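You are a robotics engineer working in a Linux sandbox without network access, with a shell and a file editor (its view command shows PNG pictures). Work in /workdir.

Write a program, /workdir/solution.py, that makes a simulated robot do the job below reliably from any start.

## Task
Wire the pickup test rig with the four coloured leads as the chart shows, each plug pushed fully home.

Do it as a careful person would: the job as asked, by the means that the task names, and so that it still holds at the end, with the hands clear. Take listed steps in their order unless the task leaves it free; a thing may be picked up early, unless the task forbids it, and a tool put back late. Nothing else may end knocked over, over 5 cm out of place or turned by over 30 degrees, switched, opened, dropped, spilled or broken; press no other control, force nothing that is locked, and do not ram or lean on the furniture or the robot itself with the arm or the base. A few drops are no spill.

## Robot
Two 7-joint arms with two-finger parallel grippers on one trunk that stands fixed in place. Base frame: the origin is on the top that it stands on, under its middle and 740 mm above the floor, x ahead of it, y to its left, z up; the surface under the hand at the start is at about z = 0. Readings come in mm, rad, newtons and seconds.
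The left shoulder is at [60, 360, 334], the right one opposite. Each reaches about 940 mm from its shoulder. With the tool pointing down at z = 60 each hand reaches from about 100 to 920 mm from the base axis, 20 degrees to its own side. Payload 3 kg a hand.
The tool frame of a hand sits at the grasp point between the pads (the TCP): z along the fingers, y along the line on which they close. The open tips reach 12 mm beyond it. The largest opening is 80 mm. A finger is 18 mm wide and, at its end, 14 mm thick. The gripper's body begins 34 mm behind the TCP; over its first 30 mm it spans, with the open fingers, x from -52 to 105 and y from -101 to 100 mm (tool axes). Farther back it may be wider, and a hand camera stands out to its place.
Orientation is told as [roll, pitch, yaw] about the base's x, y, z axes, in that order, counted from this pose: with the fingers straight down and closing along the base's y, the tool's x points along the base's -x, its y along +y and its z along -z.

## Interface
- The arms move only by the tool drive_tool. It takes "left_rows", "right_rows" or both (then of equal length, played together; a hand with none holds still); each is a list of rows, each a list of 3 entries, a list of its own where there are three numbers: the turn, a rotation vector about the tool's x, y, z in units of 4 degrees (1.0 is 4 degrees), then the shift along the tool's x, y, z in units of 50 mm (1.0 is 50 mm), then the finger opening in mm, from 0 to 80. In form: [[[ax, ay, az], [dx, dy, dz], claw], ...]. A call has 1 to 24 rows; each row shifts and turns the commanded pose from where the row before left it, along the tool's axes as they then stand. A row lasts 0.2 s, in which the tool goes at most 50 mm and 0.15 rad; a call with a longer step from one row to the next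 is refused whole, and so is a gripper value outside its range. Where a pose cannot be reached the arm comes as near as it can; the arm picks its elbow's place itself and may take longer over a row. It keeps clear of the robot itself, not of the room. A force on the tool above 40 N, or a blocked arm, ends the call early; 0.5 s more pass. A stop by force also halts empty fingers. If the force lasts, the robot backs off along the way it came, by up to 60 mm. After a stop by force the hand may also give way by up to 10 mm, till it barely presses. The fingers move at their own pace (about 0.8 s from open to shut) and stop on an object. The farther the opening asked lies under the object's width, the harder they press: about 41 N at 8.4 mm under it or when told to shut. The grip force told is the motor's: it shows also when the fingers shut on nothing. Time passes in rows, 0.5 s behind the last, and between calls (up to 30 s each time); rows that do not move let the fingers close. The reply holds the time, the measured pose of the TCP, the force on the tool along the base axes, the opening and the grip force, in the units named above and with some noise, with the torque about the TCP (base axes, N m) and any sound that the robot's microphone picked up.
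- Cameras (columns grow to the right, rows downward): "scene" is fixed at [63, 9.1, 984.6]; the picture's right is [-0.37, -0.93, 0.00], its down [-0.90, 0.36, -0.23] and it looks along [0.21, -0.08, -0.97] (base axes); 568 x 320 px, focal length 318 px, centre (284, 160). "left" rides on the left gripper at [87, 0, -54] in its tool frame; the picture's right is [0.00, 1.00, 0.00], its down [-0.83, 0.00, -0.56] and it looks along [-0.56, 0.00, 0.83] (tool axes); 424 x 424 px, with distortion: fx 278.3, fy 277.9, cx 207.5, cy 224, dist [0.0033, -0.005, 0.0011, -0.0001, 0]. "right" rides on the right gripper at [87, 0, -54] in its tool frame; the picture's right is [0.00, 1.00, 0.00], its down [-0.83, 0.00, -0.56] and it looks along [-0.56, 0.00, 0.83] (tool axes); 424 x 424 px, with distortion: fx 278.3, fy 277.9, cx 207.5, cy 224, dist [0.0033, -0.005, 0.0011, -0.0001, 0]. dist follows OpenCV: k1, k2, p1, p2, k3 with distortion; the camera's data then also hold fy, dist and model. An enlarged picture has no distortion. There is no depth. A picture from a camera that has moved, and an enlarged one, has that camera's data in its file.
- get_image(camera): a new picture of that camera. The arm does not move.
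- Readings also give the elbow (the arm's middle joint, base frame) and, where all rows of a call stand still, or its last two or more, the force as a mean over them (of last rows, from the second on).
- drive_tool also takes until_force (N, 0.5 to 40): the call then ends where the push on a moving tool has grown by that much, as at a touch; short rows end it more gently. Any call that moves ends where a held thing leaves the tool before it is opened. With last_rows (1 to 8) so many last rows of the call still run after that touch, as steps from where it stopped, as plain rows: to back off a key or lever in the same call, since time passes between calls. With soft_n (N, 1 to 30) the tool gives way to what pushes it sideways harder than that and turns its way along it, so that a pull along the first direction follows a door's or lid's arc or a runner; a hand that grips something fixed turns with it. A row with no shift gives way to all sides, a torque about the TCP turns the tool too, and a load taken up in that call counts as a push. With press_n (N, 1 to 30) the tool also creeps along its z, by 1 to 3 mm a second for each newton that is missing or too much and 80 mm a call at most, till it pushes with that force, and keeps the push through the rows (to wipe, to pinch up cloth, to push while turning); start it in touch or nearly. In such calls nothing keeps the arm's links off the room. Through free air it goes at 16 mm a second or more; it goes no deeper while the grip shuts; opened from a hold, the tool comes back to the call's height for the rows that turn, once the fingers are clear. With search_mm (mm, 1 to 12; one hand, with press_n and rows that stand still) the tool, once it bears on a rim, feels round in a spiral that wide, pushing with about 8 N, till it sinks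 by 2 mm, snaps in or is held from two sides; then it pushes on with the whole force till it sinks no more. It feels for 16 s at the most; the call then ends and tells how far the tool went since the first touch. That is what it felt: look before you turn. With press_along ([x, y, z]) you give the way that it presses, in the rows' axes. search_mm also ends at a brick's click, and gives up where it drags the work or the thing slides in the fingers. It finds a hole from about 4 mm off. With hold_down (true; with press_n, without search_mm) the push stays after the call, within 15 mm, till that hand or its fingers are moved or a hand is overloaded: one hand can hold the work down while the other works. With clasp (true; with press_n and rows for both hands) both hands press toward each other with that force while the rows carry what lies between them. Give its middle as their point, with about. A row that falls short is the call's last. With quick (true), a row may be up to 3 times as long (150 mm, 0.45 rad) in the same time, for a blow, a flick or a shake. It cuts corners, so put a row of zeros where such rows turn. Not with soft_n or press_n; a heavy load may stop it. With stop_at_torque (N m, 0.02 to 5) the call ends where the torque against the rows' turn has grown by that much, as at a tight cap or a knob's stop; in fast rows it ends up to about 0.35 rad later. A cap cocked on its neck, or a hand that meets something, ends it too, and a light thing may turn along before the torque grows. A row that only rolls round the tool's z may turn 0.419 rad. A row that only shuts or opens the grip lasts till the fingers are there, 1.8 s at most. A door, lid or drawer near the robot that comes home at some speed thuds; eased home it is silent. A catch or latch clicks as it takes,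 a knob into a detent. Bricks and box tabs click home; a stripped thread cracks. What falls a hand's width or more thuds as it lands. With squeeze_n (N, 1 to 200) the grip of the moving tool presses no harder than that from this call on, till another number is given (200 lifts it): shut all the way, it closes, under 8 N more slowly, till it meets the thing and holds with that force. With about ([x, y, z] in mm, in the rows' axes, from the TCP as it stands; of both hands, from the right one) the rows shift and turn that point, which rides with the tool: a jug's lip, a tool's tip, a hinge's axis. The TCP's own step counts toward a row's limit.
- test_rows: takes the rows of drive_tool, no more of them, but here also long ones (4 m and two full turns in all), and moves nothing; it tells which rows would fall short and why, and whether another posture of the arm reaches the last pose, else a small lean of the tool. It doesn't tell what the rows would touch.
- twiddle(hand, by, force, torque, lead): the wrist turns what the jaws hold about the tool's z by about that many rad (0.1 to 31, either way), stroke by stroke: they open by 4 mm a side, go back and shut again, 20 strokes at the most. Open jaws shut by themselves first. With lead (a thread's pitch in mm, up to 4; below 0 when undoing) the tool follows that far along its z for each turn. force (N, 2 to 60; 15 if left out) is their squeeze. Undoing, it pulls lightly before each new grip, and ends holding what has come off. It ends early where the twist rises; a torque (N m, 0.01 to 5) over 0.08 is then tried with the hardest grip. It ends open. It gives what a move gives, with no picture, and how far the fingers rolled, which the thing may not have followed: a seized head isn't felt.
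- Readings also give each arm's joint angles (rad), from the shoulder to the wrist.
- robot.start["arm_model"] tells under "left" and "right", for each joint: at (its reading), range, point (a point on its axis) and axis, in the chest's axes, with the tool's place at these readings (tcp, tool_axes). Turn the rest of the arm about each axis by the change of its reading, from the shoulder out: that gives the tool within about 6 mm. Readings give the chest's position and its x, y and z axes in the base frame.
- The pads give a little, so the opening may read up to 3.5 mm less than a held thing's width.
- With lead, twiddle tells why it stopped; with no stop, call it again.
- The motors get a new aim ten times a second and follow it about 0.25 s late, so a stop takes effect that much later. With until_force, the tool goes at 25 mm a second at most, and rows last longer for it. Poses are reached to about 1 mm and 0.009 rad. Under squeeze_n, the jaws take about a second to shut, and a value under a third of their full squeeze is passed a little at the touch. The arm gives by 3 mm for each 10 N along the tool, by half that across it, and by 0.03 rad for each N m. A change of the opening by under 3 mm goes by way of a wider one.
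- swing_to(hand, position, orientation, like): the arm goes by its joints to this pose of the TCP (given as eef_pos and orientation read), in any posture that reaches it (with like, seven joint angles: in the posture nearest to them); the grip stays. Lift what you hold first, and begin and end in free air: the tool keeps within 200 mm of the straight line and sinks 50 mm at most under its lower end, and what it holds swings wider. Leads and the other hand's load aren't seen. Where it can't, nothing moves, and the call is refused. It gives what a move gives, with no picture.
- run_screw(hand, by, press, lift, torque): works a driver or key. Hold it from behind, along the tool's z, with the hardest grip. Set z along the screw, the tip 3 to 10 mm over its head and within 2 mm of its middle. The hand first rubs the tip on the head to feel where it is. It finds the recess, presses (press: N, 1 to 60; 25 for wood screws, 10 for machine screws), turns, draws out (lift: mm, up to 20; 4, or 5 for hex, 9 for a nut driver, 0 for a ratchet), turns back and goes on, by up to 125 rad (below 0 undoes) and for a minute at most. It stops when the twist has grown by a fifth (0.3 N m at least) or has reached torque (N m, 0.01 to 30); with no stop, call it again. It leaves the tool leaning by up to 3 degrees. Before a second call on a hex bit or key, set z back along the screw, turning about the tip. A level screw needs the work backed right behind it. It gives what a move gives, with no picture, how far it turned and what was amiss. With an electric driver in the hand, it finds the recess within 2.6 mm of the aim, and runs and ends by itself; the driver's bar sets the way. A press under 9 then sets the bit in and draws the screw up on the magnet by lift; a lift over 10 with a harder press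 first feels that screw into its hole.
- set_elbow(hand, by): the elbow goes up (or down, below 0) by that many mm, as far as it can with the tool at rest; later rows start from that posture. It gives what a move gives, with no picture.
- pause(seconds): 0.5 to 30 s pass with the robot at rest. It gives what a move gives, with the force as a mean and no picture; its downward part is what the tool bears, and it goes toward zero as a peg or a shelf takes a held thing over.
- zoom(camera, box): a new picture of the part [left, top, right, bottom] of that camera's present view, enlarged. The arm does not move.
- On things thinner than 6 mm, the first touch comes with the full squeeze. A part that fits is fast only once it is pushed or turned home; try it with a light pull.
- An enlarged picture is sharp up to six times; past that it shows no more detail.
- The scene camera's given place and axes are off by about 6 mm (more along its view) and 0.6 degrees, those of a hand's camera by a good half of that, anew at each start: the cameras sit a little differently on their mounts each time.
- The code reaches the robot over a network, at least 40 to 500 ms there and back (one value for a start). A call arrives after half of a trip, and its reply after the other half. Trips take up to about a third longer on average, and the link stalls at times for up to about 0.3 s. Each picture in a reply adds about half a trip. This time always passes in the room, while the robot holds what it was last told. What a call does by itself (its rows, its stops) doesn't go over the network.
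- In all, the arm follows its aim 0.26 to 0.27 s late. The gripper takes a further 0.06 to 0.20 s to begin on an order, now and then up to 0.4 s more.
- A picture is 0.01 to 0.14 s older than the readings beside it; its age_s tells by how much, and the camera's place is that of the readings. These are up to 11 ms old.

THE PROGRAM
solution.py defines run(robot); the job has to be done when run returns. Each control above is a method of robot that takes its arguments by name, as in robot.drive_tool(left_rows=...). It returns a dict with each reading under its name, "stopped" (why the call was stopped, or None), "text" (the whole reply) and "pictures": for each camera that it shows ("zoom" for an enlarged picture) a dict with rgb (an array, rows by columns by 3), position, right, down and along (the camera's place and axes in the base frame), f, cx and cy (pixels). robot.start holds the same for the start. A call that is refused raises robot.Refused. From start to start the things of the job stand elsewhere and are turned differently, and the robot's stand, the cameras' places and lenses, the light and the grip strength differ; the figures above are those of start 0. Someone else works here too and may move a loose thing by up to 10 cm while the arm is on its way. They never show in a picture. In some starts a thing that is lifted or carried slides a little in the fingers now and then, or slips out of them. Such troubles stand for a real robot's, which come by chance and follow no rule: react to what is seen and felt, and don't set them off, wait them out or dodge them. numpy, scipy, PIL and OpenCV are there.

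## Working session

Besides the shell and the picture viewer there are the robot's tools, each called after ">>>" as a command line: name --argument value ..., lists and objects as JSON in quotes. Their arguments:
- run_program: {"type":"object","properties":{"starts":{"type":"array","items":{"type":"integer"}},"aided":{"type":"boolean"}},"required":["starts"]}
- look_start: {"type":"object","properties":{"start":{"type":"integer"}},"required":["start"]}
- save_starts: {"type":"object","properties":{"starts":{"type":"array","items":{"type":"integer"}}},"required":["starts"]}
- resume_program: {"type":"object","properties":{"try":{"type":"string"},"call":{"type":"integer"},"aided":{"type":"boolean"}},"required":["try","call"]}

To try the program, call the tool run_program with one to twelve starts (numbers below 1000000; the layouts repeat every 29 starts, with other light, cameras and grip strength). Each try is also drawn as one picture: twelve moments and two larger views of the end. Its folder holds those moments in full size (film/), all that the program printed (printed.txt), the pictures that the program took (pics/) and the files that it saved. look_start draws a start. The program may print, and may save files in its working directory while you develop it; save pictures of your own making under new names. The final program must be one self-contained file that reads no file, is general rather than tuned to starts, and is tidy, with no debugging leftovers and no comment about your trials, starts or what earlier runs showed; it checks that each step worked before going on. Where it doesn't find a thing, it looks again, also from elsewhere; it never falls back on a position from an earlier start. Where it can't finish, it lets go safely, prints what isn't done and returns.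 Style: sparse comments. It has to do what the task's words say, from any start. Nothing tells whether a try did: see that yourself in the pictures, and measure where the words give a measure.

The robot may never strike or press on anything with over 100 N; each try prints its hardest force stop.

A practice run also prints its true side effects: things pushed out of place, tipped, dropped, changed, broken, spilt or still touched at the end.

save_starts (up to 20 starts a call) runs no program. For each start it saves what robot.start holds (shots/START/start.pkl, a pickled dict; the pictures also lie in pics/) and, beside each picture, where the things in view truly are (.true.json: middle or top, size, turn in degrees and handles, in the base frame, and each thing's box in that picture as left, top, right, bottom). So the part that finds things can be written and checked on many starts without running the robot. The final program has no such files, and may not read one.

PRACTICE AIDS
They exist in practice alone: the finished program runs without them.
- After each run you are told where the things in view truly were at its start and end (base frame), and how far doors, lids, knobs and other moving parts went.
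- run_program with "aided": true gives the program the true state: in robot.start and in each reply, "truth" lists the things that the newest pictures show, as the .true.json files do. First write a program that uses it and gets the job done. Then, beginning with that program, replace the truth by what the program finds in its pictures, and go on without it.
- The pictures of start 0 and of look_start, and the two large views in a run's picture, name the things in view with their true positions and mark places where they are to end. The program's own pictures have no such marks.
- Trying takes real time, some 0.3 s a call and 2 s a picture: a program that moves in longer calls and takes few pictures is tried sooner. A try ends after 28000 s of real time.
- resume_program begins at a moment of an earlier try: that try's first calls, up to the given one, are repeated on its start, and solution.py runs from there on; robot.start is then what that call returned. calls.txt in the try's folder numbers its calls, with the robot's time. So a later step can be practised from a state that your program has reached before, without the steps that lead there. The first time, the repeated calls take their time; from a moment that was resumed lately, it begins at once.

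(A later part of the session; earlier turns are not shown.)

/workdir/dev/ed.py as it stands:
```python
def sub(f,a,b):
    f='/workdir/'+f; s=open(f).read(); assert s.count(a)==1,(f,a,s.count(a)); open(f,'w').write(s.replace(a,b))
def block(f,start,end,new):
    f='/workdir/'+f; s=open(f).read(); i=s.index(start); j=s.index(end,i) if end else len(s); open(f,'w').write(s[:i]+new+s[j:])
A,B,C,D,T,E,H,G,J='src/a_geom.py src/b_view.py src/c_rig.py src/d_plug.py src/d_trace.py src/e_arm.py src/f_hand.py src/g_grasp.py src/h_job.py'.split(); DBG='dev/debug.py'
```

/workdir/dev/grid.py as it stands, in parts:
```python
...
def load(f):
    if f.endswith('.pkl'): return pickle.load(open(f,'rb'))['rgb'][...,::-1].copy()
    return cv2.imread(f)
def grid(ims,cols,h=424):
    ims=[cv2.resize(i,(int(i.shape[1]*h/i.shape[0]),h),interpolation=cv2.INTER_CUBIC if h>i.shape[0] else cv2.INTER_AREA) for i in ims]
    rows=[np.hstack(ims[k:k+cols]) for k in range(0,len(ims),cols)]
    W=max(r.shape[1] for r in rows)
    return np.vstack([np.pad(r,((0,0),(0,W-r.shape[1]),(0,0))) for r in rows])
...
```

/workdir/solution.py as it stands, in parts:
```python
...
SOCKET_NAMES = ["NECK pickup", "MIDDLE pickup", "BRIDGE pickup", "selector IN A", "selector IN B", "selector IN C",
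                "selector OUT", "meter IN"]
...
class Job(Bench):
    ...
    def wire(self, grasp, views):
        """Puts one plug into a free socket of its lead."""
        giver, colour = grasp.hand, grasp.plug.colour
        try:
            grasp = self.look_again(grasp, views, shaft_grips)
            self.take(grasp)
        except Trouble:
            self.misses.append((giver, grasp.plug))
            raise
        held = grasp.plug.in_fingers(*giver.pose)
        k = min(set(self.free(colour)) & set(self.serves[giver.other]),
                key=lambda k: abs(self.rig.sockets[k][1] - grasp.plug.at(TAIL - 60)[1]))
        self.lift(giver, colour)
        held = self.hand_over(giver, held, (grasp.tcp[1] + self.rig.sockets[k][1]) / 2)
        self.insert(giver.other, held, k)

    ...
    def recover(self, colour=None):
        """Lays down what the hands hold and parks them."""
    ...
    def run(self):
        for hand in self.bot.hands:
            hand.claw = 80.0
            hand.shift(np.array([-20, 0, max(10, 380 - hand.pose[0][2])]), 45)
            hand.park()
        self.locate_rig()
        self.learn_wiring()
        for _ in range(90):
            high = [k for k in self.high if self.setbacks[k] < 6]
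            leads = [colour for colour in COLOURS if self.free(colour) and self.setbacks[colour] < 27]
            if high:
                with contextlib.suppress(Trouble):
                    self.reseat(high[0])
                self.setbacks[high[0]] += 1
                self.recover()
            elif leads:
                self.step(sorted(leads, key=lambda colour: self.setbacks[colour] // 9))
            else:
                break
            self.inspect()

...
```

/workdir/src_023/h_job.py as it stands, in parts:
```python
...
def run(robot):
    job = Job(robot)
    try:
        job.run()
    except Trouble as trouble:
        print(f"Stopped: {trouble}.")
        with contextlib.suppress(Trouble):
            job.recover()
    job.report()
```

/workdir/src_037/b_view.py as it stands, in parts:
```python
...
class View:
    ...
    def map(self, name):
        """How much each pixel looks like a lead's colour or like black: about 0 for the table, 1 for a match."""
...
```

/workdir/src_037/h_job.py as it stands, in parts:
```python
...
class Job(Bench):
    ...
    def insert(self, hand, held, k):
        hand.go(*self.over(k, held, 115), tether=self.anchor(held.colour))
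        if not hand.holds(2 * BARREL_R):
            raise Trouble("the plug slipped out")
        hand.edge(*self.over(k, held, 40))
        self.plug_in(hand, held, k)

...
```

View /workdir/runs/037_start1031/film.png

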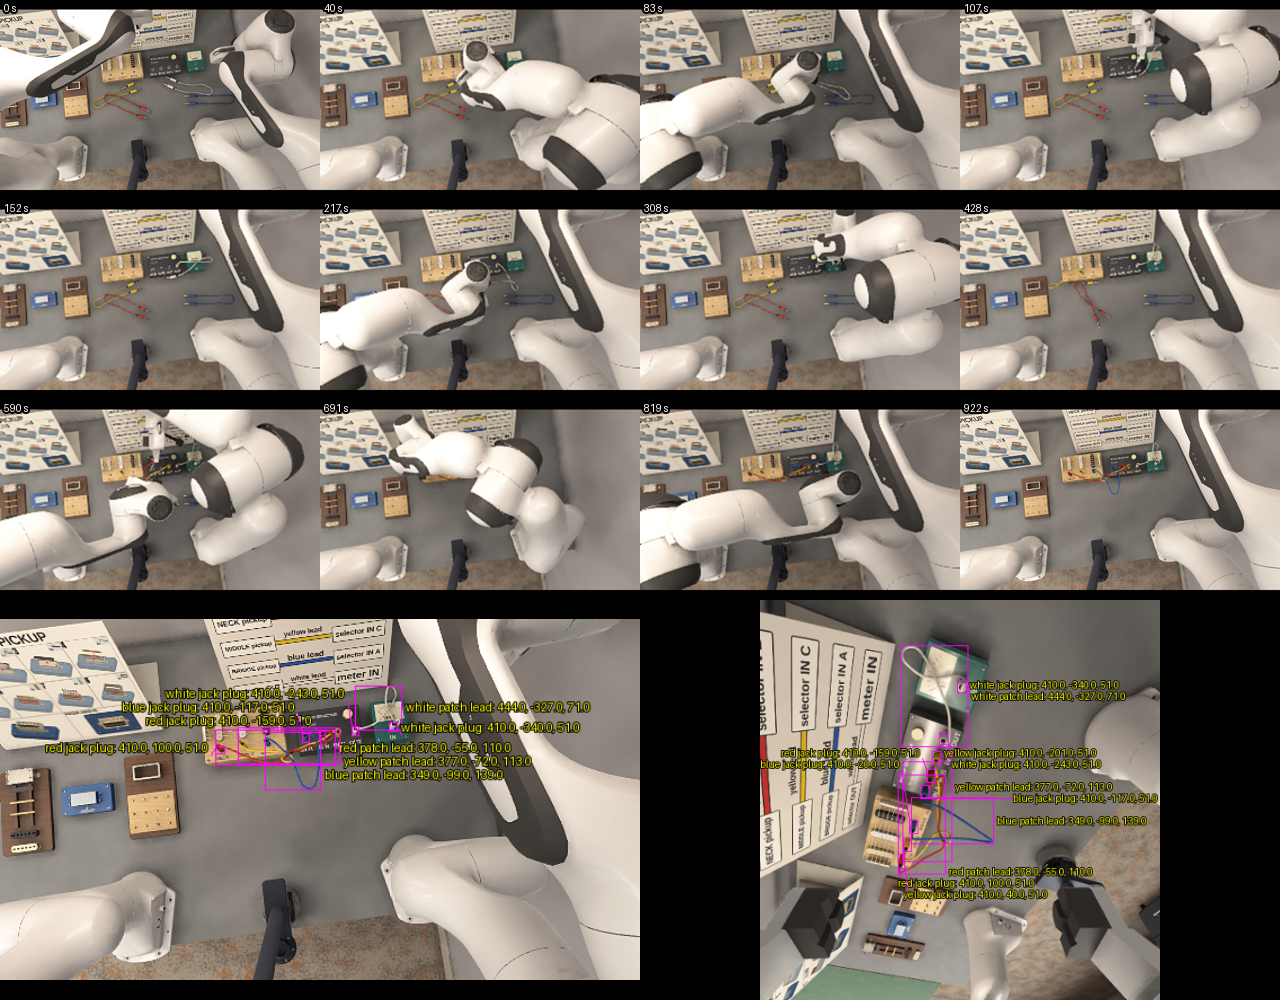

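```bash
cd /workdir; cat > /tmp/e2.py <<'E'
exec(open('dev/ed.py').read())
sub(J,'''        except Trouble:
            self.setbacks[colour] += 1
        self.recover(colour)''','''        except Trouble as trouble:
            print(f"The {colour} lead needs another try: {trouble}.")
            self.setbacks[colour] += 1
        self.recover(colour)''')
sub(J,'''            if high:
                with contextlib.suppress(Trouble):''','''            if high:
                print(f"The plug in {SOCKET_NAMES[high[0]]} may not be home and is pressed again.")
                with contextlib.suppress(Trouble):''')
E
python3 /tmp/e2.py; cat src/*.py > solution.py; python3 -c "import solution"; diff solution.py final_037.py
```

```text
1601,1602c1601
<         except Trouble as trouble:
<             print(f"The {colour} lead needs another try: {trouble}.")
---
>         except Trouble:
1642d1640
<                 print(f"The plug in {SOCKET_NAMES[high[0]]} may not be home and is pressed again.")
```

>>> run_program --starts '[1040,1041,1042,1043,1044,1045,1046,1047,1048,1049,1050,1051]' --aided false

```text
start 1040: the program ran to its end; ended at 705 s after 397 calls; force stops 0; side effects: none; picture: runs/038_start1040/film.png
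truly, at the start (base frame, mm): red patch lead middle [161.0, 112.0, 3.0]; red jack plug middle [205.0, -17.0, 7.0], turned -146.0 degrees; red jack plug middle [240.0, 1.0, 7.0], turned 4.0 degrees; yellow patch lead middle [265.0, 109.0, 3.0]; yellow jack plug middle [307.0, -22.0, 7.0], turned -147.0 degrees; yellow jack plug middle [343.0, -4.0, 7.0], turned -141.0 degrees; blue patch lead middle [291.0, -286.0, 3.0]; blue jack plug middle [201.0, -183.0, 7.0], turned 22.0 degrees; blue jack plug middle [234.0, -161.0, 7.0], turned 13.0 degrees; white patch lead middle [334.0, -436.0, 3.0]; white jack plug middle [311.0, -302.0, 8.0], turned 113.0 degrees; white jack plug middle [351.0, -300.0, 7.0], turned 97.0 degrees; wiring chart middle [628.0, -56.0, 133.0], turned -93.0 degrees
truly, at the end (base frame, mm): red patch lead middle [358.0, -21.0, 90.0]; red jack plug middle [410.0, -159.0, 51.0], turned 10.0 degrees; red jack plug middle [410.0, 100.0, 51.0], turned 90.0 degrees; yellow patch lead middle [373.0, -77.0, 80.0]; yellow jack plug middle [410.0, 40.0, 51.0], turned 101.0 degrees; yellow jack plug middle [410.0, -201.0, 51.0], turned 146.0 degrees; blue patch lead middle [343.0, -98.0, 113.0]; blue jack plug middle [410.0, -20.0, 51.0], turned 140.0 degrees; blue jack plug middle [410.0, -117.0, 51.0], turned 85.0 degrees; white patch lead middle [355.0, -305.0, 150.0]; white jack plug middle [410.0, -340.0, 51.0], turned 86.0 degrees; white jack plug middle [410.0, -243.0, 51.0], turned 47.0 degrees
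All plugs are home.

start 1041: the program ran to its end; ended at 2358 s after 1219 calls; force stops 0; side effects: none; picture: runs/038_start1041/film.png
truly, at the start (base frame, mm): red patch lead middle [257.0, 53.0, 3.0]; red jack plug middle [214.0, -77.0, 7.0], turned 177.0 degrees; red jack plug middle [253.0, -83.0, 7.0], turned -120.0 degrees; yellow patch lead middle [285.0, 106.0, 5.0]; yellow jack plug middle [338.0, -20.0, 7.0], turned -155.0 degrees; yellow jack plug middle [357.0, -6.0, 7.0], turned -156.0 degrees; blue patch lead middle [244.0, -342.0, 3.0]; blue jack plug middle [217.0, -208.0, 7.0], turned -5.0 degrees; blue jack plug middle [256.0, -205.0, 7.0], turned -11.0 degrees; white patch lead middle [337.0, -358.0, 3.0]; white jack plug middle [306.0, -224.0, 7.0], turned -3.0 degrees; white jack plug middle [346.0, -221.0, 7.0], turned -3.0 degrees; wiring chart middle [616.0, -95.0, 133.0], turned -95.0 degrees
truly, at the end (base frame, mm): red patch lead middle [364.0, -26.0, 74.0]; red jack plug middle [410.0, -159.0, 51.0], turned -1.0 degrees; red jack plug middle [410.0, 100.0, 51.0], turned 87.0 degrees; yellow patch lead middle [406.0, -114.0, 65.0]; yellow jack plug middle [410.0, 40.0, 51.0], turned 94.0 degrees; yellow jack plug middle [410.0, -201.0, 55.0], turned -27.0 degrees; blue patch lead middle [348.0, -101.0, 108.0]; blue jack plug middle [410.0, -20.0, 51.0], turned -174.0 degrees; blue jack plug middle [410.0, -117.0, 57.0], turned 90.0 degrees; white patch lead middle [341.0, -308.0, 105.0]; white jack plug middle [410.0, -340.0, 51.0], turned 86.0 degrees; white jack plug middle [410.0, -243.0, 51.0], turned 46.0 degrees
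The white lead needs another try: there is no room for the fingers.
The plug in selector IN C may not be home and is pressed again.
The plug in selector IN C may not be home and is pressed again.
The plug in selector IN C may not be home and is pressed again.
The plug in selector IN C may not be home and is pressed again.
The plug in selector IN C may not be home and is pressed again.
The plug in selector IN C may not be home and is pressed again.
The plug in selector IN B may not be home and is pressed again.
The plug in selector IN A may not be home and is pressed again.
The plug in selector IN A may not be home and is pressed again.
The plug in selector IN A may not be home and is pressed again.
The plug in selector IN A may not be home and is pressed again.
The plug in selector IN A may not be home and is pressed again.
The plug in selector IN A may not be home and is pressed again.
Not done: the yellow plug in selector IN C, the blue plug in selector IN A.

start 1042: the program ran to its end; ended at 747 s after 387 calls; force stops 0; side effects: none; picture: runs/038_start1042/film.png
truly, at the start (base frame, mm): red patch lead middle [134.0, 105.0, 3.0]; red jack plug middle [192.0, -20.0, 7.0], turned -140.0 degrees; red jack plug middle [225.0, 2.0, 7.0], turned 10.0 degrees; yellow patch lead middle [318.0, 138.0, 3.0]; yellow jack plug middle [327.0, 1.0, 7.0], turned -161.0 degrees; yellow jack plug middle [366.0, 10.0, 7.0], turned -155.0 degrees; blue patch lead middle [271.0, -298.0, 3.0]; blue jack plug middle [188.0, -189.0, 7.0], turned 20.0 degrees; blue jack plug middle [223.0, -170.0, 7.0], turned 14.0 degrees; white patch lead middle [374.0, -375.0, 3.0]; white jack plug middle [307.0, -264.0, 7.0], turned 33.0 degrees; white jack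 plug middle [339.0, -240.0, 7.0], turned -12.0 degrees; wiring chart middle [609.0, -28.0, 133.0], turned -92.0 degrees
truly, at the end (base frame, mm): red patch lead middle [360.0, 31.0, 85.0]; red jack plug middle [410.0, -109.0, 51.0], turned -6.0 degrees; red jack plug middle [410.0, 150.0, 51.0], turned 87.0 degrees; yellow patch lead middle [374.0, -26.0, 78.0]; yellow jack plug middle [410.0, 90.0, 51.0], turned 87.0 degrees; yellow jack plug middle [410.0, -151.0, 51.0], turned 138.0 degrees; blue patch lead middle [351.0, -33.0, 147.0]; blue jack plug middle [410.0, -67.0, 51.0], turned 91.0 degrees; blue jack plug middle [410.0, 30.0, 51.0], turned -51.0 degrees; white patch lead middle [354.0, -232.0, 153.0]; white jack plug middle [410.0, -193.0, 51.0], turned 136.0 degrees; white jack plug middle [410.0, -290.0, 51.0], turned 94.0 degrees
All plugs are home.

start 1043: the program ran to its end; ended at 574 s after 352 calls; force stops 0; side effects: none; picture: runs/038_start1043/film.png
truly, at the start (base frame, mm): red patch lead middle [239.0, 181.0, 3.0]; red jack plug middle [220.0, 46.0, 7.0], turned -173.0 degrees; red jack plug middle [259.0, 46.0, 7.0], turned -23.0 degrees; yellow patch lead middle [350.0, 133.0, 3.0]; yellow jack plug middle [303.0, 8.0, 7.0], turned 164.0 degrees; yellow jack plug middle [341.0, -6.0, 7.0], turned 171.0 degrees; blue patch lead middle [198.0, -187.0, 3.0]; blue jack plug middle [191.0, -50.0, 7.0], turned -14.0 degrees; blue jack plug middle [231.0, -54.0, 7.0], turned -20.0 degrees; white patch lead middle [275.0, -330.0, 3.0]; white jack plug middle [294.0, -194.0, 7.0], turned -24.0 degrees; white jack plug middle [332.0, -206.0, 7.0], turned -24.0 degrees; wiring chart middle [602.0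, -140.0, 133.0], turned -96.0 degrees
truly, at the end (base frame, mm): red patch lead middle [363.0, 30.0, 81.0]; red jack plug middle [410.0, -109.0, 51.0], turned 8.0 degrees; red jack plug middle [410.0, 150.0, 51.0], turned 91.0 degrees; yellow patch lead middle [367.0, -18.0, 65.0]; yellow jack plug middle [410.0, -151.0, 51.0], turned 20.0 degrees; yellow jack plug middle [410.0, 90.0, 51.0], turned 90.0 degrees; blue patch lead middle [346.0, -51.0, 104.0]; blue jack plug middle [410.0, 30.0, 51.0], turned 166.0 degrees; blue jack plug middle [410.0, -67.0, 51.0], turned 92.0 degrees; white patch lead middle [349.0, -258.0, 137.0]; white jack plug middle [410.0, -290.0, 51.0], turned 87.0 degrees; white jack plug middle [410.0, -193.0, 51.0], turned 45.0 degrees
All plugs are home.

start 1044: the program ran to its end; ended at 800 s after 576 calls; force stops 0; side effects: none; picture: runs/038_start1044/film.png
truly, at the start (base frame, mm): red patch lead middle [102.0, 62.0, 3.0]; red jack plug middle [156.0, -63.0, 7.0], turned -141.0 degrees; red jack plug middle [190.0, -42.0, 7.0], turned 9.0 degrees; yellow patch lead middle [330.0, 149.0, 3.0]; yellow jack plug middle [279.0, 22.0, 7.0], turned 173.0 degrees; yellow jack plug middle [318.0, 12.0, 7.0], turned 179.0 degrees; blue patch lead middle [281.0, -370.0, 5.0]; blue jack plug middle [206.0, -256.0, 7.0], turned 28.0 degrees; blue jack plug middle [238.0, -239.0, 7.0], turned 24.0 degrees; white patch lead middle [283.0, -360.0, 6.0]; white jack plug middle [283.0, -230.0, 8.0], turned 172.0 degrees; white jack plug middle [316.0, -227.0, 7.0], turned 161.0 degrees; wiring chart middle [612.0, -164.0, 133.0], turned -91.0 degrees
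truly, at the end (base frame, mm): red patch lead middle [366.0, 12.0, 137.0]; red jack plug middle [410.0, -109.0, 51.0], turned -87.0 degrees; red jack plug middle [410.0, 150.0, 51.0], turned -69.0 degrees; yellow patch lead middle [362.0, -19.0, 75.0]; yellow jack plug middle [410.0, -151.0, 51.0], turned 26.0 degrees; yellow jack plug middle [410.0, 90.0, 51.0], turned 92.0 degrees; blue patch lead middle [414.0, -83.0, 121.0]; blue jack plug middle [410.0, 30.0, 51.0], turned -79.0 degrees; blue jack plug middle [410.0, -67.0, 51.0], turned -90.0 degrees; white patch lead middle [358.0, -244.0, 152.0]; white jack plug middle [410.0, -193.0, 51.0], turned -148.0 degrees; white jack plug middle [410.0, -290.0, 51.0], turned -94.0 degrees
The white lead needs another try: the plug is not where it was seen.
The white lead needs another try: there is no room for the fingers.
The white lead needs another try: there is no room for the fingers.
All plugs are home.

start 1045: the program ran to its end; ended at 877 s after 508 calls; force stops 0; side effects: none; picture: runs/038_start1045/film.png
truly, at the start (base frame, mm): red patch lead middle [163.0, 44.0, 3.0]; red jack plug middle [139.0, -91.0, 7.0], turned -175.0 degrees; red jack plug middle [179.0, -92.0, 7.0], turned -24.0 degrees; yellow patch lead middle [348.0, 126.0, 3.0]; yellow jack plug middle [300.0, 1.0, 7.0], turned 164.0 degrees; yellow jack plug middle [337.0, -12.0, 7.0], turned 170.0 degrees; blue patch lead middle [236.0, -269.0, 3.0]; blue jack plug middle [219.0, -133.0, 7.0], turned -10.0 degrees; blue jack plug middle [259.0, -134.0, 7.0], turned -16.0 degrees; white patch lead middle [347.0, -305.0, 3.0]; white jack plug middle [303.0, -178.0, 7.0], turned 14.0 degrees; white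 jack plug middle [341.0, -166.0, 7.0], turned 13.0 degrees; wiring chart middle [629.0, 18.0, 133.0], turned -91.0 degrees; pickup cover middle [385.0, 355.0, 17.0], turned -90.0 degrees
truly, at the end (base frame, mm): red patch lead middle [359.0, 13.0, 119.0]; red jack plug middle [410.0, -109.0, 51.0], turned -90.0 degrees; red jack plug middle [410.0, 150.0, 51.0], turned -59.0 degrees; yellow patch lead middle [368.0, -26.0, 90.0]; yellow jack plug middle [410.0, 90.0, 51.0], turned 92.0 degrees; yellow jack plug middle [410.0, -151.0, 51.0], turned 133.0 degrees; blue patch lead middle [399.0, -98.0, 108.0]; blue jack plug middle [410.0, 30.0, 51.0], turned 116.0 degrees; blue jack plug middle [410.0, -67.0, 51.0], turned 89.0 degrees; white patch lead middle [347.0, -241.0, 139.0]; white jack plug middle [410.0, -193.0, 51.0], turned 166.0 degrees; white jack plug middle [410.0, -290.0, 51.0], turned 86.0 degrees
The yellow lead needs another try: the fingers did not get hold of the lead.
The plug in selector IN C may not be home and is pressed again.
All plugs are home.

start 1046: the program ran to its end; ended at 766 s after 439 calls; force stops 0; side effects: none; picture: runs/038_start1046/film.png
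truly, at the start (base frame, mm): red patch lead middle [208.0, 126.0, 3.0]; red jack plug middle [175.0, -7.0, 7.0], turned -179.0 degrees; red jack plug middle [214.0, -11.0, 7.0], turned -29.0 degrees; yellow patch lead middle [361.0, 108.0, 3.0]; yellow jack plug middle [324.0, -10.0, 7.0], turned 153.0 degrees; yellow jack plug middle [358.0, -31.0, 7.0], turned -62.0 degrees; blue patch lead middle [265.0, -349.0, 3.0]; blue jack plug middle [204.0, -226.0, 7.0], turned 10.0 degrees; blue jack plug middle [242.0, -213.0, 7.0], turned 4.0 degrees; white patch lead middle [331.0, -311.0, 3.0]; white jack plug middle [310.0, -176.0, 7.0], turned -7.0 degrees; white jack plug middle [350.0, -175.0, 7.0], turned -7.0 degrees; wiring chart middle [597.0, -196.0, 133.0], turned -92.0 degrees; pickup cover middle [385.0, 355.0, 17.0], turned -90.0 degrees
truly, at the end (base frame, mm): red patch lead middle [359.0, 29.0, 92.0]; red jack plug middle [410.0, -109.0, 51.0], turned 7.0 degrees; red jack plug middle [410.0, 150.0, 51.0], turned 85.0 degrees; yellow patch lead middle [367.0, -18.0, 87.0]; yellow jack plug middle [410.0, 90.0, 51.0], turned 89.0 degrees; yellow jack plug middle [410.0, -151.0, 51.0], turned 102.0 degrees; blue patch lead middle [346.0, -54.0, 125.0]; blue jack plug middle [410.0, 30.0, 51.0], turned 107.0 degrees; blue jack plug middle [410.0, -67.0, 51.0], turned 93.0 degrees; white patch lead middle [341.0, -254.0, 114.0]; white jack plug middle [410.0, -290.0, 51.0], turned 91.0 degrees; white jack plug middle [410.0, -193.0, 51.0], turned 62.0 degrees
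All plugs are home.

start 1047: the program ran to its end; ended at 613 s after 374 calls; force stops 0; side effects: none; picture: runs/038_start1047/film.png
truly, at the start (base frame, mm): red patch lead middle [269.0, 145.0, 5.0]; red jack plug middle [201.0, 28.0, 7.0], turned -24.0 degrees; red jack plug middle [237.0, 11.0, 7.0], turned -18.0 degrees; yellow patch lead middle [274.0, 163.0, 5.0]; yellow jack plug middle [304.0, 28.0, 7.0], turned -174.0 degrees; yellow jack plug middle [339.0, 46.0, 7.0], turned -158.0 degrees; blue patch lead middle [211.0, -366.0, 3.0]; blue jack plug middle [196.0, -229.0, 7.0], turned -11.0 degrees; blue jack plug middle [236.0, -231.0, 7.0], turned -17.0 degrees; white patch lead middle [351.0, -268.0, 3.0]; white jack plug middle [299.0, -153.0, 7.0], turned 30.0 degrees; white jack plug middle [333.0, -131.0, 7.0], turned 25.0 degrees; wiring chart middle [615.0, -77.0, 133.0], turned -91.0 degrees
truly, at the end (base frame, mm): red patch lead middle [361.0, 30.0, 80.0]; red jack plug middle [410.0, -109.0, 51.0], turned 7.0 degrees; red jack plug middle [410.0, 150.0, 51.0], turned 86.0 degrees; yellow patch lead middle [381.0, -30.0, 106.0]; yellow jack plug middle [410.0, 90.0, 51.0], turned 99.0 degrees; yellow jack plug middle [410.0, -151.0, 51.0], turned 168.0 degrees; blue patch lead middle [345.0, -53.0, 123.0]; blue jack plug middle [410.0, 30.0, 51.0], turned 112.0 degrees; blue jack plug middle [410.0, -67.0, 51.0], turned 89.0 degrees; white patch lead middle [344.0, -265.0, 100.0]; white jack plug middle [410.0, -290.0, 51.0], turned 121.0 degrees; white jack plug middle [410.0, -193.0, 51.0], turned 87.0 degrees
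All plugs are home.

start 1048: the program ran to its end; ended at 702 s after 397 calls; force stops 0; side effects: none; picture: runs/038_start1048/film.png
truly, at the start (base frame, mm): red patch lead middle [244.0, 166.0, 3.0]; red jack plug middle [209.0, 34.0, 7.0], turned -180.0 degrees; red jack plug middle [249.0, 30.0, 7.0], turned -30.0 degrees; yellow patch lead middle [337.0, 142.0, 3.0]; yellow jack plug middle [310.0, 8.0, 7.0], turned -176.0 degrees; yellow jack plug middle [349.0, 6.0, 7.0], turned -170.0 degrees; blue patch lead middle [215.0, -288.0, 3.0]; blue jack plug middle [209.0, -151.0, 7.0], turned -15.0 degrees; blue jack plug middle [249.0, -155.0, 7.0], turned -21.0 degrees; white patch lead middle [298.0, -242.0, 3.0]; white jack plug middle [290.0, -106.0, 7.0], turned -13.0 degrees; white jack plug middle [329.0, -109.0, 7.0], turned -12.0 degrees; wiring chart middle [616.0, -89.0, 133.0], turned -86.0 degrees
truly, at the end (base frame, mm): red patch lead middle [373.0, 23.0, 80.0]; red jack plug middle [410.0, -109.0, 51.0], turned -8.0 degrees; red jack plug middle [410.0, 150.0, 51.0], turned 82.0 degrees; yellow patch lead middle [362.0, -14.0, 98.0]; yellow jack plug middle [410.0, 90.0, 51.0], turned 85.0 degrees; yellow jack plug middle [410.0, -151.0, 51.0], turned 154.0 degrees; blue patch lead middle [369.0, -28.0, 165.0]; blue jack plug middle [410.0, -67.0, 51.0], turned 91.0 degrees; blue jack plug middle [410.0, 30.0, 51.0], turned -5.0 degrees; white patch lead middle [360.0, -268.0, 74.0]; white jack plug middle [410.0, -290.0, 51.0], turned 153.0 degrees; white jack plug middle [410.0, -193.0, 51.0], turned 97.0 degrees
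The yellow lead needs another try: the plug was not handed over.
All plugs are home.

start 1049: the program ran to its end; ended at 841 s after 530 calls; force stops 0; side effects: none; picture: runs/038_start1049/film.png
truly, at the start (base frame, mm): red patch lead middle [127.0, 74.0, 3.0]; red jack plug middle [175.0, -54.0, 7.0], turned -144.0 degrees; red jack plug middle [210.0, -35.0, 7.0], turned 6.0 degrees; yellow patch lead middle [325.0, 162.0, 3.0]; yellow jack plug middle [320.0, 25.0, 7.0], turned -167.0 degrees; yellow jack plug middle [360.0, 29.0, 7.0], turned -161.0 degrees; blue patch lead middle [299.0, -324.0, 5.0]; blue jack plug middle [207.0, -224.0, 7.0], turned -159.0 degrees; blue jack plug middle [234.0, -204.0, 7.0], turned -157.0 degrees; white patch lead middle [276.0, -254.0, 4.0]; white jack plug middle [301.0, -118.0, 7.0], turned 162.0 degrees; white jack plug middle [340.0, -134.0, 7.0], turned 162.0 degrees; wiring chart middle [620.0, -62.0, 133.0], turned -87.0 degrees
truly, at the end (base frame, mm): red patch lead middle [457.0, 21.0, 87.0]; red jack plug middle [410.0, 150.0, 51.0], turned -92.0 degrees; red jack plug middle [410.0, -109.0, 51.0], turned 78.0 degrees; yellow patch lead middle [425.0, -27.0, 92.0]; yellow jack plug middle [410.0, 90.0, 51.0], turned 92.0 degrees; yellow jack plug middle [410.0, -151.0, 51.0], turned 135.0 degrees; blue patch lead middle [367.0, -80.0, 85.0]; blue jack plug middle [410.0, 30.0, 51.0], turned 67.0 degrees; blue jack plug middle [410.0, -67.0, 51.0], turned 40.0 degrees; white patch lead middle [370.0, -218.0, 81.0]; white jack plug middle [410.0, -193.0, 51.0], turned 97.0 degrees; white jack plug middle [410.0, -290.0, 51.0], turned 138.0 degrees
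The white lead needs another try: there is no room for the fingers.
The plug in selector IN A may not be home and is pressed again.
All plugs are home.

start 1050: the program ran to its end; ended at 717 s after 407 calls; force stops 0; side effects: none; picture: runs/038_start1050/film.png
truly, at the start (base frame, mm): red patch lead middle [234.0, 66.0, 3.0]; red jack plug middle [205.0, -68.0, 7.0], turned -177.0 degrees; red jack plug middle [245.0, -71.0, 7.0], turned -27.0 degrees; yellow patch lead middle [320.0, 117.0, 3.0]; yellow jack plug middle [309.0, -19.0, 7.0], turned -169.0 degrees; yellow jack plug middle [349.0, -17.0, 7.0], turned -163.0 degrees; blue patch lead middle [238.0, -430.0, 3.0]; blue jack plug middle [229.0, -294.0, 7.0], turned -13.0 degrees; blue jack plug middle [269.0, -297.0, 7.0], turned -19.0 degrees; white patch lead middle [320.0, -344.0, 3.0]; white jack plug middle [304.0, -208.0, 7.0], turned -10.0 degrees; white jack plug middle [344.0, -209.0, 7.0], turned -10.0 degrees; wiring chart middle [621.0, -17.0, 133.0], turned -94.0 degrees
truly, at the end (base frame, mm): red patch lead middle [360.0, -23.0, 83.0]; red jack plug middle [410.0, -159.0, 51.0], turned 12.0 degrees; red jack plug middle [410.0, 100.0, 51.0], turned 91.0 degrees; yellow patch lead middle [373.0, -75.0, 75.0]; yellow jack plug middle [410.0, 40.0, 51.0], turned 95.0 degrees; yellow jack plug middle [410.0, -201.0, 51.0], turned 136.0 degrees; blue patch lead middle [345.0, -102.0, 125.0]; blue jack plug middle [410.0, -20.0, 51.0], turned 109.0 degrees; blue jack plug middle [410.0, -117.0, 51.0], turned 92.0 degrees; white patch lead middle [343.0, -309.0, 101.0]; white jack plug middle [410.0, -340.0, 51.0], turned 93.0 degrees; white jack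 plug middle [410.0, -243.0, 51.0], turned 75.0 degrees
All plugs are home.

start 1051: the program ran to its end; ended at 1276 s after 793 calls; force stops 0; side effects: none; picture: runs/038_start1051/film.png
truly, at the start (base frame, mm): red patch lead middle [63.0, 94.0, 3.0]; red jack plug middle [110.0, -35.0, 7.0], turned -145.0 degrees; red jack plug middle [145.0, -16.0, 7.0], turned 5.0 degrees; yellow patch lead middle [198.0, 126.0, 3.0]; yellow jack plug middle [257.0, 3.0, 7.0], turned -139.0 degrees; yellow jack plug middle [290.0, 25.0, 7.0], turned -133.0 degrees; blue patch lead middle [194.0, -340.0, 3.0]; blue jack plug middle [176.0, -204.0, 7.0], turned -9.0 degrees; blue jack plug middle [216.0, -204.0, 7.0], turned -15.0 degrees; white patch lead middle [268.0, -308.0, 3.0]; white jack plug middle [264.0, -171.0, 7.0], turned -14.0 degrees; white jack plug middle [304.0, -176.0, 7.0], turned -14.0 degrees; wiring chart middle [547.0, -165.0, 133.0], turned -95.0 degrees
truly, at the end (base frame, mm): red patch lead middle [363.0, 11.0, 83.0]; red jack plug middle [360.0, -109.0, 55.0], turned -168.0 degrees; red jack plug middle [360.0, 150.0, 51.0], turned -87.0 degrees; yellow patch lead middle [369.0, -32.0, 71.0]; yellow jack plug middle [360.0, 90.0, 51.0], turned 90.0 degrees; yellow jack plug middle [360.0, -151.0, 51.0], turned 130.0 degrees; blue patch lead middle [294.0, -44.0, 127.0]; blue jack plug middle [360.0, 30.0, 51.0], turned 117.0 degrees; blue jack plug middle [360.0, -67.0, 51.0], turned 87.0 degrees; white patch lead middle [292.0, -250.0, 120.0]; white jack plug middle [360.0, -290.0, 51.0], turned 84.0 degrees; white jack plug middle [360.0, -193.0, 51.0], turned 44.0 degrees
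The plug in selector IN B may not be home and is pressed again.
The plug in selector IN B may not be home and is pressed again.
The plug in selector IN B may not be home and is pressed again.
The plug in selector IN B may not be home and is pressed again.
The plug in selector IN B may not be home and is pressed again.
The plug in selector IN B may not be home and is pressed again.
The plug in selector IN A may not be home and is pressed again.
The blue lead needs another try: the left arm found no way.
Not done: the red plug in selector IN B.
```

```bash
cd /workdir; cp solution.py final_038.py; cat dev/t31.py; ls runs/038_start1041/pics | wc -l; ls runs/038_start1041/film; cat dev/x3.py; cat dev/debug.py | head -120
```

```text
import sys,glob,cv2,os
sys.path.insert(0,'dev'); from grid import grid
run=sys.argv[1]; lo=int(sys.argv[2]); hi=int(sys.argv[3])
L=[l.split() for l in open(f'runs/{run}/calls.txt')]
s=''.join({'drive_tool':'d','zoom':'z','swing_to':'S'}.get(l[3],'?') for l in L)
files=sorted(glob.glob(f'runs/{run}/pics/*_zoom.png'),key=lambda f:int(os.path.basename(f).split('_')[0]))
zs=[i for i,c in enumerate(s) if c=='z']; F=dict(zip(zs,files)); print(len(zs),len(files))
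ims=[]
for i in zs:
    if lo<=i+1<=hi and s[i-3:i]=='SdS' and s[i+1]!='z':
        im=cv2.imread(F[i]); j=s.find('z',i+1); cv2.putText(im,f'{i+1} {s[i+1:j][:22]}',(5,25),0,0.8,(0,255,0),2); ims.append(im)
cv2.imwrite('v/t.png',grid(ims,5,270))
652
00_0s.png
01_50s.png
02_109s.png
03_218s.png
04_340s.png
05_537s.png
06_752s.png
07_930s.png
08_1145s.png
09_1563s.png
10_1926s.png
11_2358s.png
BG = lambda plug: [(0, Grip(plug, BARREL_MIDDLE, 2 * BARREL_R, 24, -1, 0))]
def main(job):
    for hand in job.bot.hands:
        hand.claw = 80.0
        hand.shift(np.array([-20, 0, max(10, 380 - hand.pose[0][2])]), 45)
        hand.park()
    job.locate_rig()
    job.wiring = dict(white=[6, 7], yellow=[1, 5], red=[0, 4], blue=[2, 3])
    wide = [hand.look(job.rig.to_base([-140, 40 * hand.side, 0]), 230) for hand in job.bot.hands]
    found = job.find('blue', wide)
    best = None
    for plug, views in found:
        for hand in job.bot.hands:
            g = plan_grasp(BG(plug), [hand], job.neighbours(plug, wide[0]), wide[0])
            if g:
                target = job.rig.to_base([53, -39 - 4.0, 56])
                axes = frame(-Z, -job.rig.axes[:, 0])
                c = g.cost + hand.posture(target, axes)[0]
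                if best is None or c < best[0]: best = (c, g, views, target, axes)
    _, g, views, target, axes = best
    g = job.look_again(g, views, BG)
    job.take(g); hand = g.hand
    job.lift(hand, 'blue')
    hand.go(target + [-120, 0, 150], axes)
    hand.edge(target + [-120, 0, 50], axes)
    hand.shift(np.array([120, 0, -30.]), 15)
    hand.sink(54.5); hand.set_claw(26); hand.park()
    job.wiring = dict(white=[], yellow=[], red=[4], blue=[])
    job.locate_rig = job.learn_wiring = lambda: None
    for hand in job.bot.hands: hand.look(job.rig.sockets[4], 60)
    Job.run(job)
    for hand in job.bot.hands: hand.look(job.rig.sockets[4], 60)


# ---------------- development wrapper ----------------
import pickle, time, traceback, functools
np.set_printoptions(precision=1, suppress=True, linewidth=200)
JOB = []; LOG = open('log.txt', 'w'); DBG = dict(views=[], events=[], n=0, clock=0, truth=None)
def log(*a):
    print('%3d %5.1f' % (DBG['n'], DBG['clock']), *a, file=LOG); LOG.flush()
def show(v):
    if isinstance(v, Plug): return '<%s %s %s %.2f>' % (v.colour, v.middle, np.array2string(v.axis, precision=3), v.score)
    if isinstance(v, Grasp): return '<G %s %s %s>' % (v.hand.name, v.tcp, (v.grip.width, v.grip.reach, v.opening, np.array(Rotation.from_matrix(v.axes@DOWN).as_euler('xyz',True)), round(float(v.cost),1)))
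    if isinstance(v, Hand): return v.name
    if isinstance(v, View): return 'v%d' % v.number
    if isinstance(v, (list, tuple)): return '[' + ' '.join(show(x) for x in v) + ']'
    if isinstance(v, float): return '%.1f' % v
    return str(v)[:90] if not hasattr(v, '__next__') else ''
class Spy:
    def __init__(s, robot): s._r = robot; s.start = robot.start; s.Refused = robot.Refused
    def __getattr__(s, name):
        def f(**kw):
            try: r = getattr(s._r, name)(**kw)
            except s.Refused as e:
                log('     . REFUSED', name, np.array(kw.get('position', 0)), np.array(kw.get('like', 0)), str(e)[:60]); raise
            DBG['n'] += 1; DBG['clock'] = r.get('clock', DBG['clock'])
            if name in ('zoom', 'get_image'): DBG['truth'] = r.get('truth')
            elif name == 'test_rows':
                if 'short' in r['text']: log('   test', r['text'][:130])
            else:
                extra = [l.split('; the commanded')[0][:150] for l in r['text'].split('\n') if not l.startswith(('left_', 'right_', 'chest', 'clock', 'stops so', 'hardest press')) and 'joints allow' not in l]
                opts = {k: v for k, v in kw.items() if not k.endswith('_rows') and k not in ('press_along', 'like', 'orientation', 'hand', 'position')}
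                if 'position' in kw: opts = 'swing err %s' % (np.array(r[kw['hand'] + '_eef_pos']) - kw['position'])
                for h in ('left', 'right'):
                    if h + '_rows' in kw or kw.get('hand') == h:
                        log('     .', h[0], len(kw.get(h + '_rows', [])), opts or '', np.array(r[h + '_eef_pos']), 'F', np.array(r[h + '_force']),
                            'g', r[h + '_finger_gap'], 'q', np.array(r[h + '_joint angles']), *extra)
            return r
        return f
def traced(cls, name, args=True):
    inner = getattr(cls, name)
    @functools.wraps(inner)
    def f(self, *a, **k):
        log('>', name, show([x for x in a if not isinstance(x, list)]) if args else '')
        try: r = inner(self, *a, **k)
        except Trouble as t:
            log('!!', name, t)
            if not hasattr(t, 'seen'):
                t.seen = 1
                if name in ('hand_over', 'insert', 'take', 'look_again', 'lift', 'reseat'): [self.bot.robot.get_image(camera=c) for c in ('left', 'right')]
            raise
        if r is not None: log('<', name, show(r)[:400] if name != 'view_rig' else '')
        if name == 'find': log('      truth', [t[1:] for t in DBG['plugs'] if t[0] == a[0]])
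        if name == 'learn_wiring': log('   wiring', self.wiring, [v for v in self.serves.values()])
        if name == 'inspect': log('   seated', sorted(self.seated), self.high)
        return r
    setattr(cls, name, f)
for _n in 'view_rig learn_wiring look_at_socket inspect find unblock look_again close_on take lift open_spot carry relocate hand_over push_home insert plug_in rake reseat wire fetch step lay_down'.split(): traced(Job, _n)
_plan = plan_grasp
def plan_grasp(*a):
    t = time.process_time(); g = _plan(*a); log('   plan', show(a[0][0][1][0]) if a[0] else '', show(g), '%.1fs' % (time.process_time() - t)); return g
_trace = trace_cable
def trace_cable(plug, views, *a):
    p = _trace(plug, views, *a); DBG['events'].append(('trace', vars(plug), [v.number for v in views], p)); log('   trace', len(p) * 6, p[0], p[-1], p[::5, 2].round()); return p
_height = standing_height
def standing_height(home, views):
    h = _height(home, views); T = [t[1][2] for t in DBG['plugs'] if t[0] == home.colour and np.linalg.norm((t[1] - home.middle)[:2]) < 6]
    log('   height', home.colour, round(home.middle[1]), show(h), T); return h
_look = Hand.look
def look(self, *a, **k):
    v = _look(self, *a, **k); v.number = DBG['n']
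    import sys
    tag = sys._getframe(1).f_code.co_name
    if tag.startswith('<'): tag = sys._getframe(2).f_code.co_name
    T = DBG['truth']; T = T.get('things', T) if isinstance(T, dict) else T
    plugs = [(t['name'].split()[0], t['centre'], t.get('tilt')) for t in T or [] if 'plug' in t['name']]; DBG['plugs'] = plugs
    DBG['views'].append(dict(n=v.number, tag=tag, hand=self.name, f=v.f, centre=v.centre, hands=v.hands, truth=plugs, seated={k: p.colour for k, p in JOB[0].seated.items()}))
    log('   look', self.name, tag, 'x%.1f' % (v.f / self.camera.f))
    return v
Hand.look = look
def run(robot):
    job = Job(Spy(robot)); JOB.append(job); t0 = time.time()
    try:
        globals().get('main', Job.run)(job); job.report(); print(dict(job.setbacks))
    except Exception:
        traceback.print_exc(file=LOG); print(traceback.format_exc()[-400:])
    finally:
        rig = job.bot.rig
        pickle.dump(dict(views=DBG['views'], events=DBG['events'], rig=rig and (*rig.origin[:2], rig.yaw),
                         cams={h.name: vars(h.camera) for h in job.bot.hands}), open('dbg.pkl', 'wb'))
        log('real', round(time.time() - t0)); LOG.close()
```

View /workdir/runs/038_start1041/film.png

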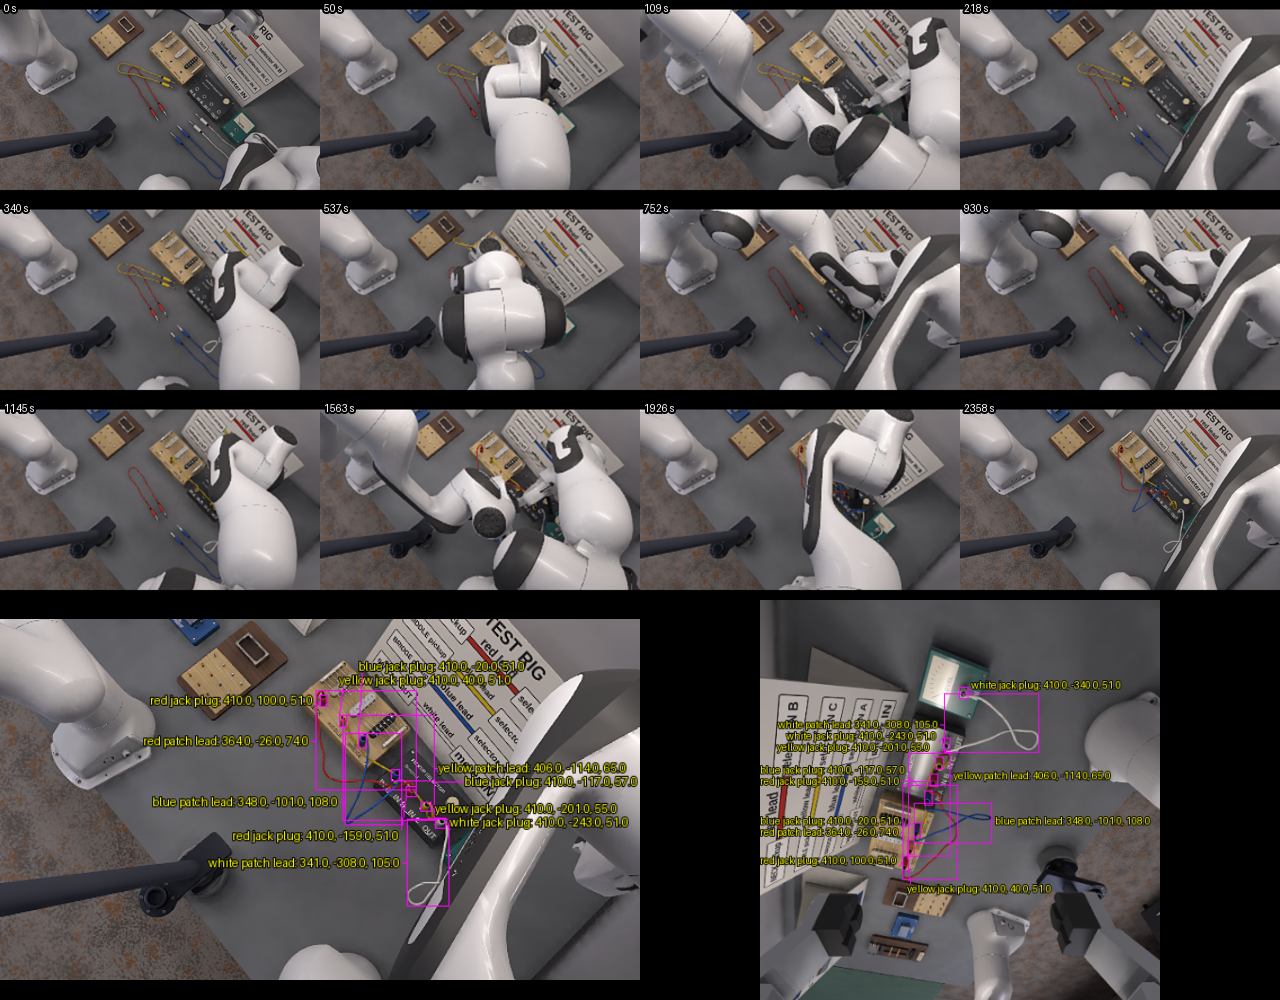

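```bash
cd /workdir; cat > dev/t41.py <<'E'
# pictures of a run that are zoomed on a point: python3 dev/t41.py RUNDIR x y lo hi [cols size radius]
import sys,glob,cv2,os,json,numpy as np
sys.path.insert(0,'dev'); from grid import grid
run=sys.argv[1]; P=np.array([float(sys.argv[2]),float(sys.argv[3]),55]); lo,hi=int(sys.argv[4]),int(sys.argv[5])
cols,size,rad=(list(map(int,sys.argv[6:9])) or [5,270,60])
L=[l.split() for l in open(f'runs/{run}/calls.txt')]
zs=[i for i,l in enumerate(L) if l[3]=='zoom']
files=sorted(glob.glob(f'runs/{run}/pics/*_zoom.png'),key=lambda f:int(os.path.basename(f).split('_')[0]))
ims=[]
for i,f in zip(zs,files):
    if not lo<=i+1<=hi: continue
    c=json.load(open(f[:-3]+'json')); c=c.get('camera',c) if isinstance(c.get('camera'),dict) else c
    d=np.array([c[k] for k in('right','down','along')])@(P-c['position'])
    u=np.array([c['cx'],c['cy']])+c['f']*d[:2]/d[2]; r=c['f']*rad/d[2]
    im=cv2.imread(f); h,w=im.shape[:2]
    if d[2]>0 and 0.15*w<u[0]<0.85*w and 0.15*h<u[1]<0.85*h and c['f']/d[2]>float(os.environ.get('RES',2)):
        M=np.array([[size/2/r,0,size/2-u[0]*size/2/r],[0,size/2/r,size/2-u[1]*size/2/r]])
        im=cv2.warpAffine(im,M,(size,size),flags=cv2.INTER_CUBIC); im=np.clip(im*1.35,0,255).astype(np.uint8)
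        cv2.putText(im,f'{i+1}',(5,20),0,0.6,(0,255,0),2); ims.append(im)
print(len(ims)); ims=ims[::int(os.environ.get('SKIP',1))][:int(os.environ.get('N',20))]
cv2.imwrite('v/t.png',grid(ims,cols,size))
E
python3 - <<'E'
L=[l.split() for l in open('/workdir/runs/038_start1041/calls.txt')]
s=''.join({'drive_tool':'d','zoom':'z','swing_to':'S'}.get(l[3],'?') for l in L)
for i in range(0,800,100): print(i+1,L[i][1],s[i:i+100])
E
python3 dev/t41.py 038_start1041 410 -195 200 620 5 270 60
```

```text
1 1.1 dSdSSzSzSzSzdSzzSzSzSzSzdSzzSzzzSzzzzzzSdSzSddddSSdSddddSdSSSdddSdSdzzzzzzzzzzzzzzzzzzSSzzzzzzzzzzzz
101 167.6 zzzzzzSSSdSzdSdzzzzzzzzzzzzzzzzSSzzzzzzSzSdSzSdddddddSdzzzzzzSdSzSddddSSdSddddSdSSSdddSdSdzzzzzzzzzz
201 352.7 zzzzzzzzSzzzzzzzzSzSdSzSddddddddSdzzzzzzzzzzSdSzSddddddSSdSddddSdSSSddddSdSdzzzzzzzzzzzzSzzzzzzSzSdS
301 531.4 zSdddddddSSdzzzzzzzzzzSdSzSddddSSSdSddddSdSSSdddSdddSdddSdSdzzzzSSzSSzzSdSddSSdSSdSSdSdSdSdSddddSddd
401 755.3 SdddSdSdzzzzSSzSSzzSdSddSSdSSdSSdSdSdSdSdddSdddSdddSdSdzzzzSSzSSzzSdSddSSdSSdSSdSdSdSdSdddSdddSdddSd
501 949.0 SdzzzzSSzSSzzSdSddSSdSSdSSdSdSdSdSdddSdddSdddSdSdzzzzSSzSSzzSdSddSSdSSdSSdSdSdSdSdddSdddSdddSdSdzzzz
601 1130.8 SSzSSzzSdSddSSdSSdSSdSdSdSdSddddSdddSdddSdSdzzzzSSzSSzzzzzzzzSdSzSddddSSSdSddddSSdSSSdddSdSdzzzzSSzS
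701 1325.6 SzzzzzzSdSzSddddSSdSddddSdSSSddddSdddSdddSdSdzzzzSSzSSSSzSSzzSdSddSSdSSdSSdSdSdSdSdddSdSdzzzzSSzSSzz
15
```

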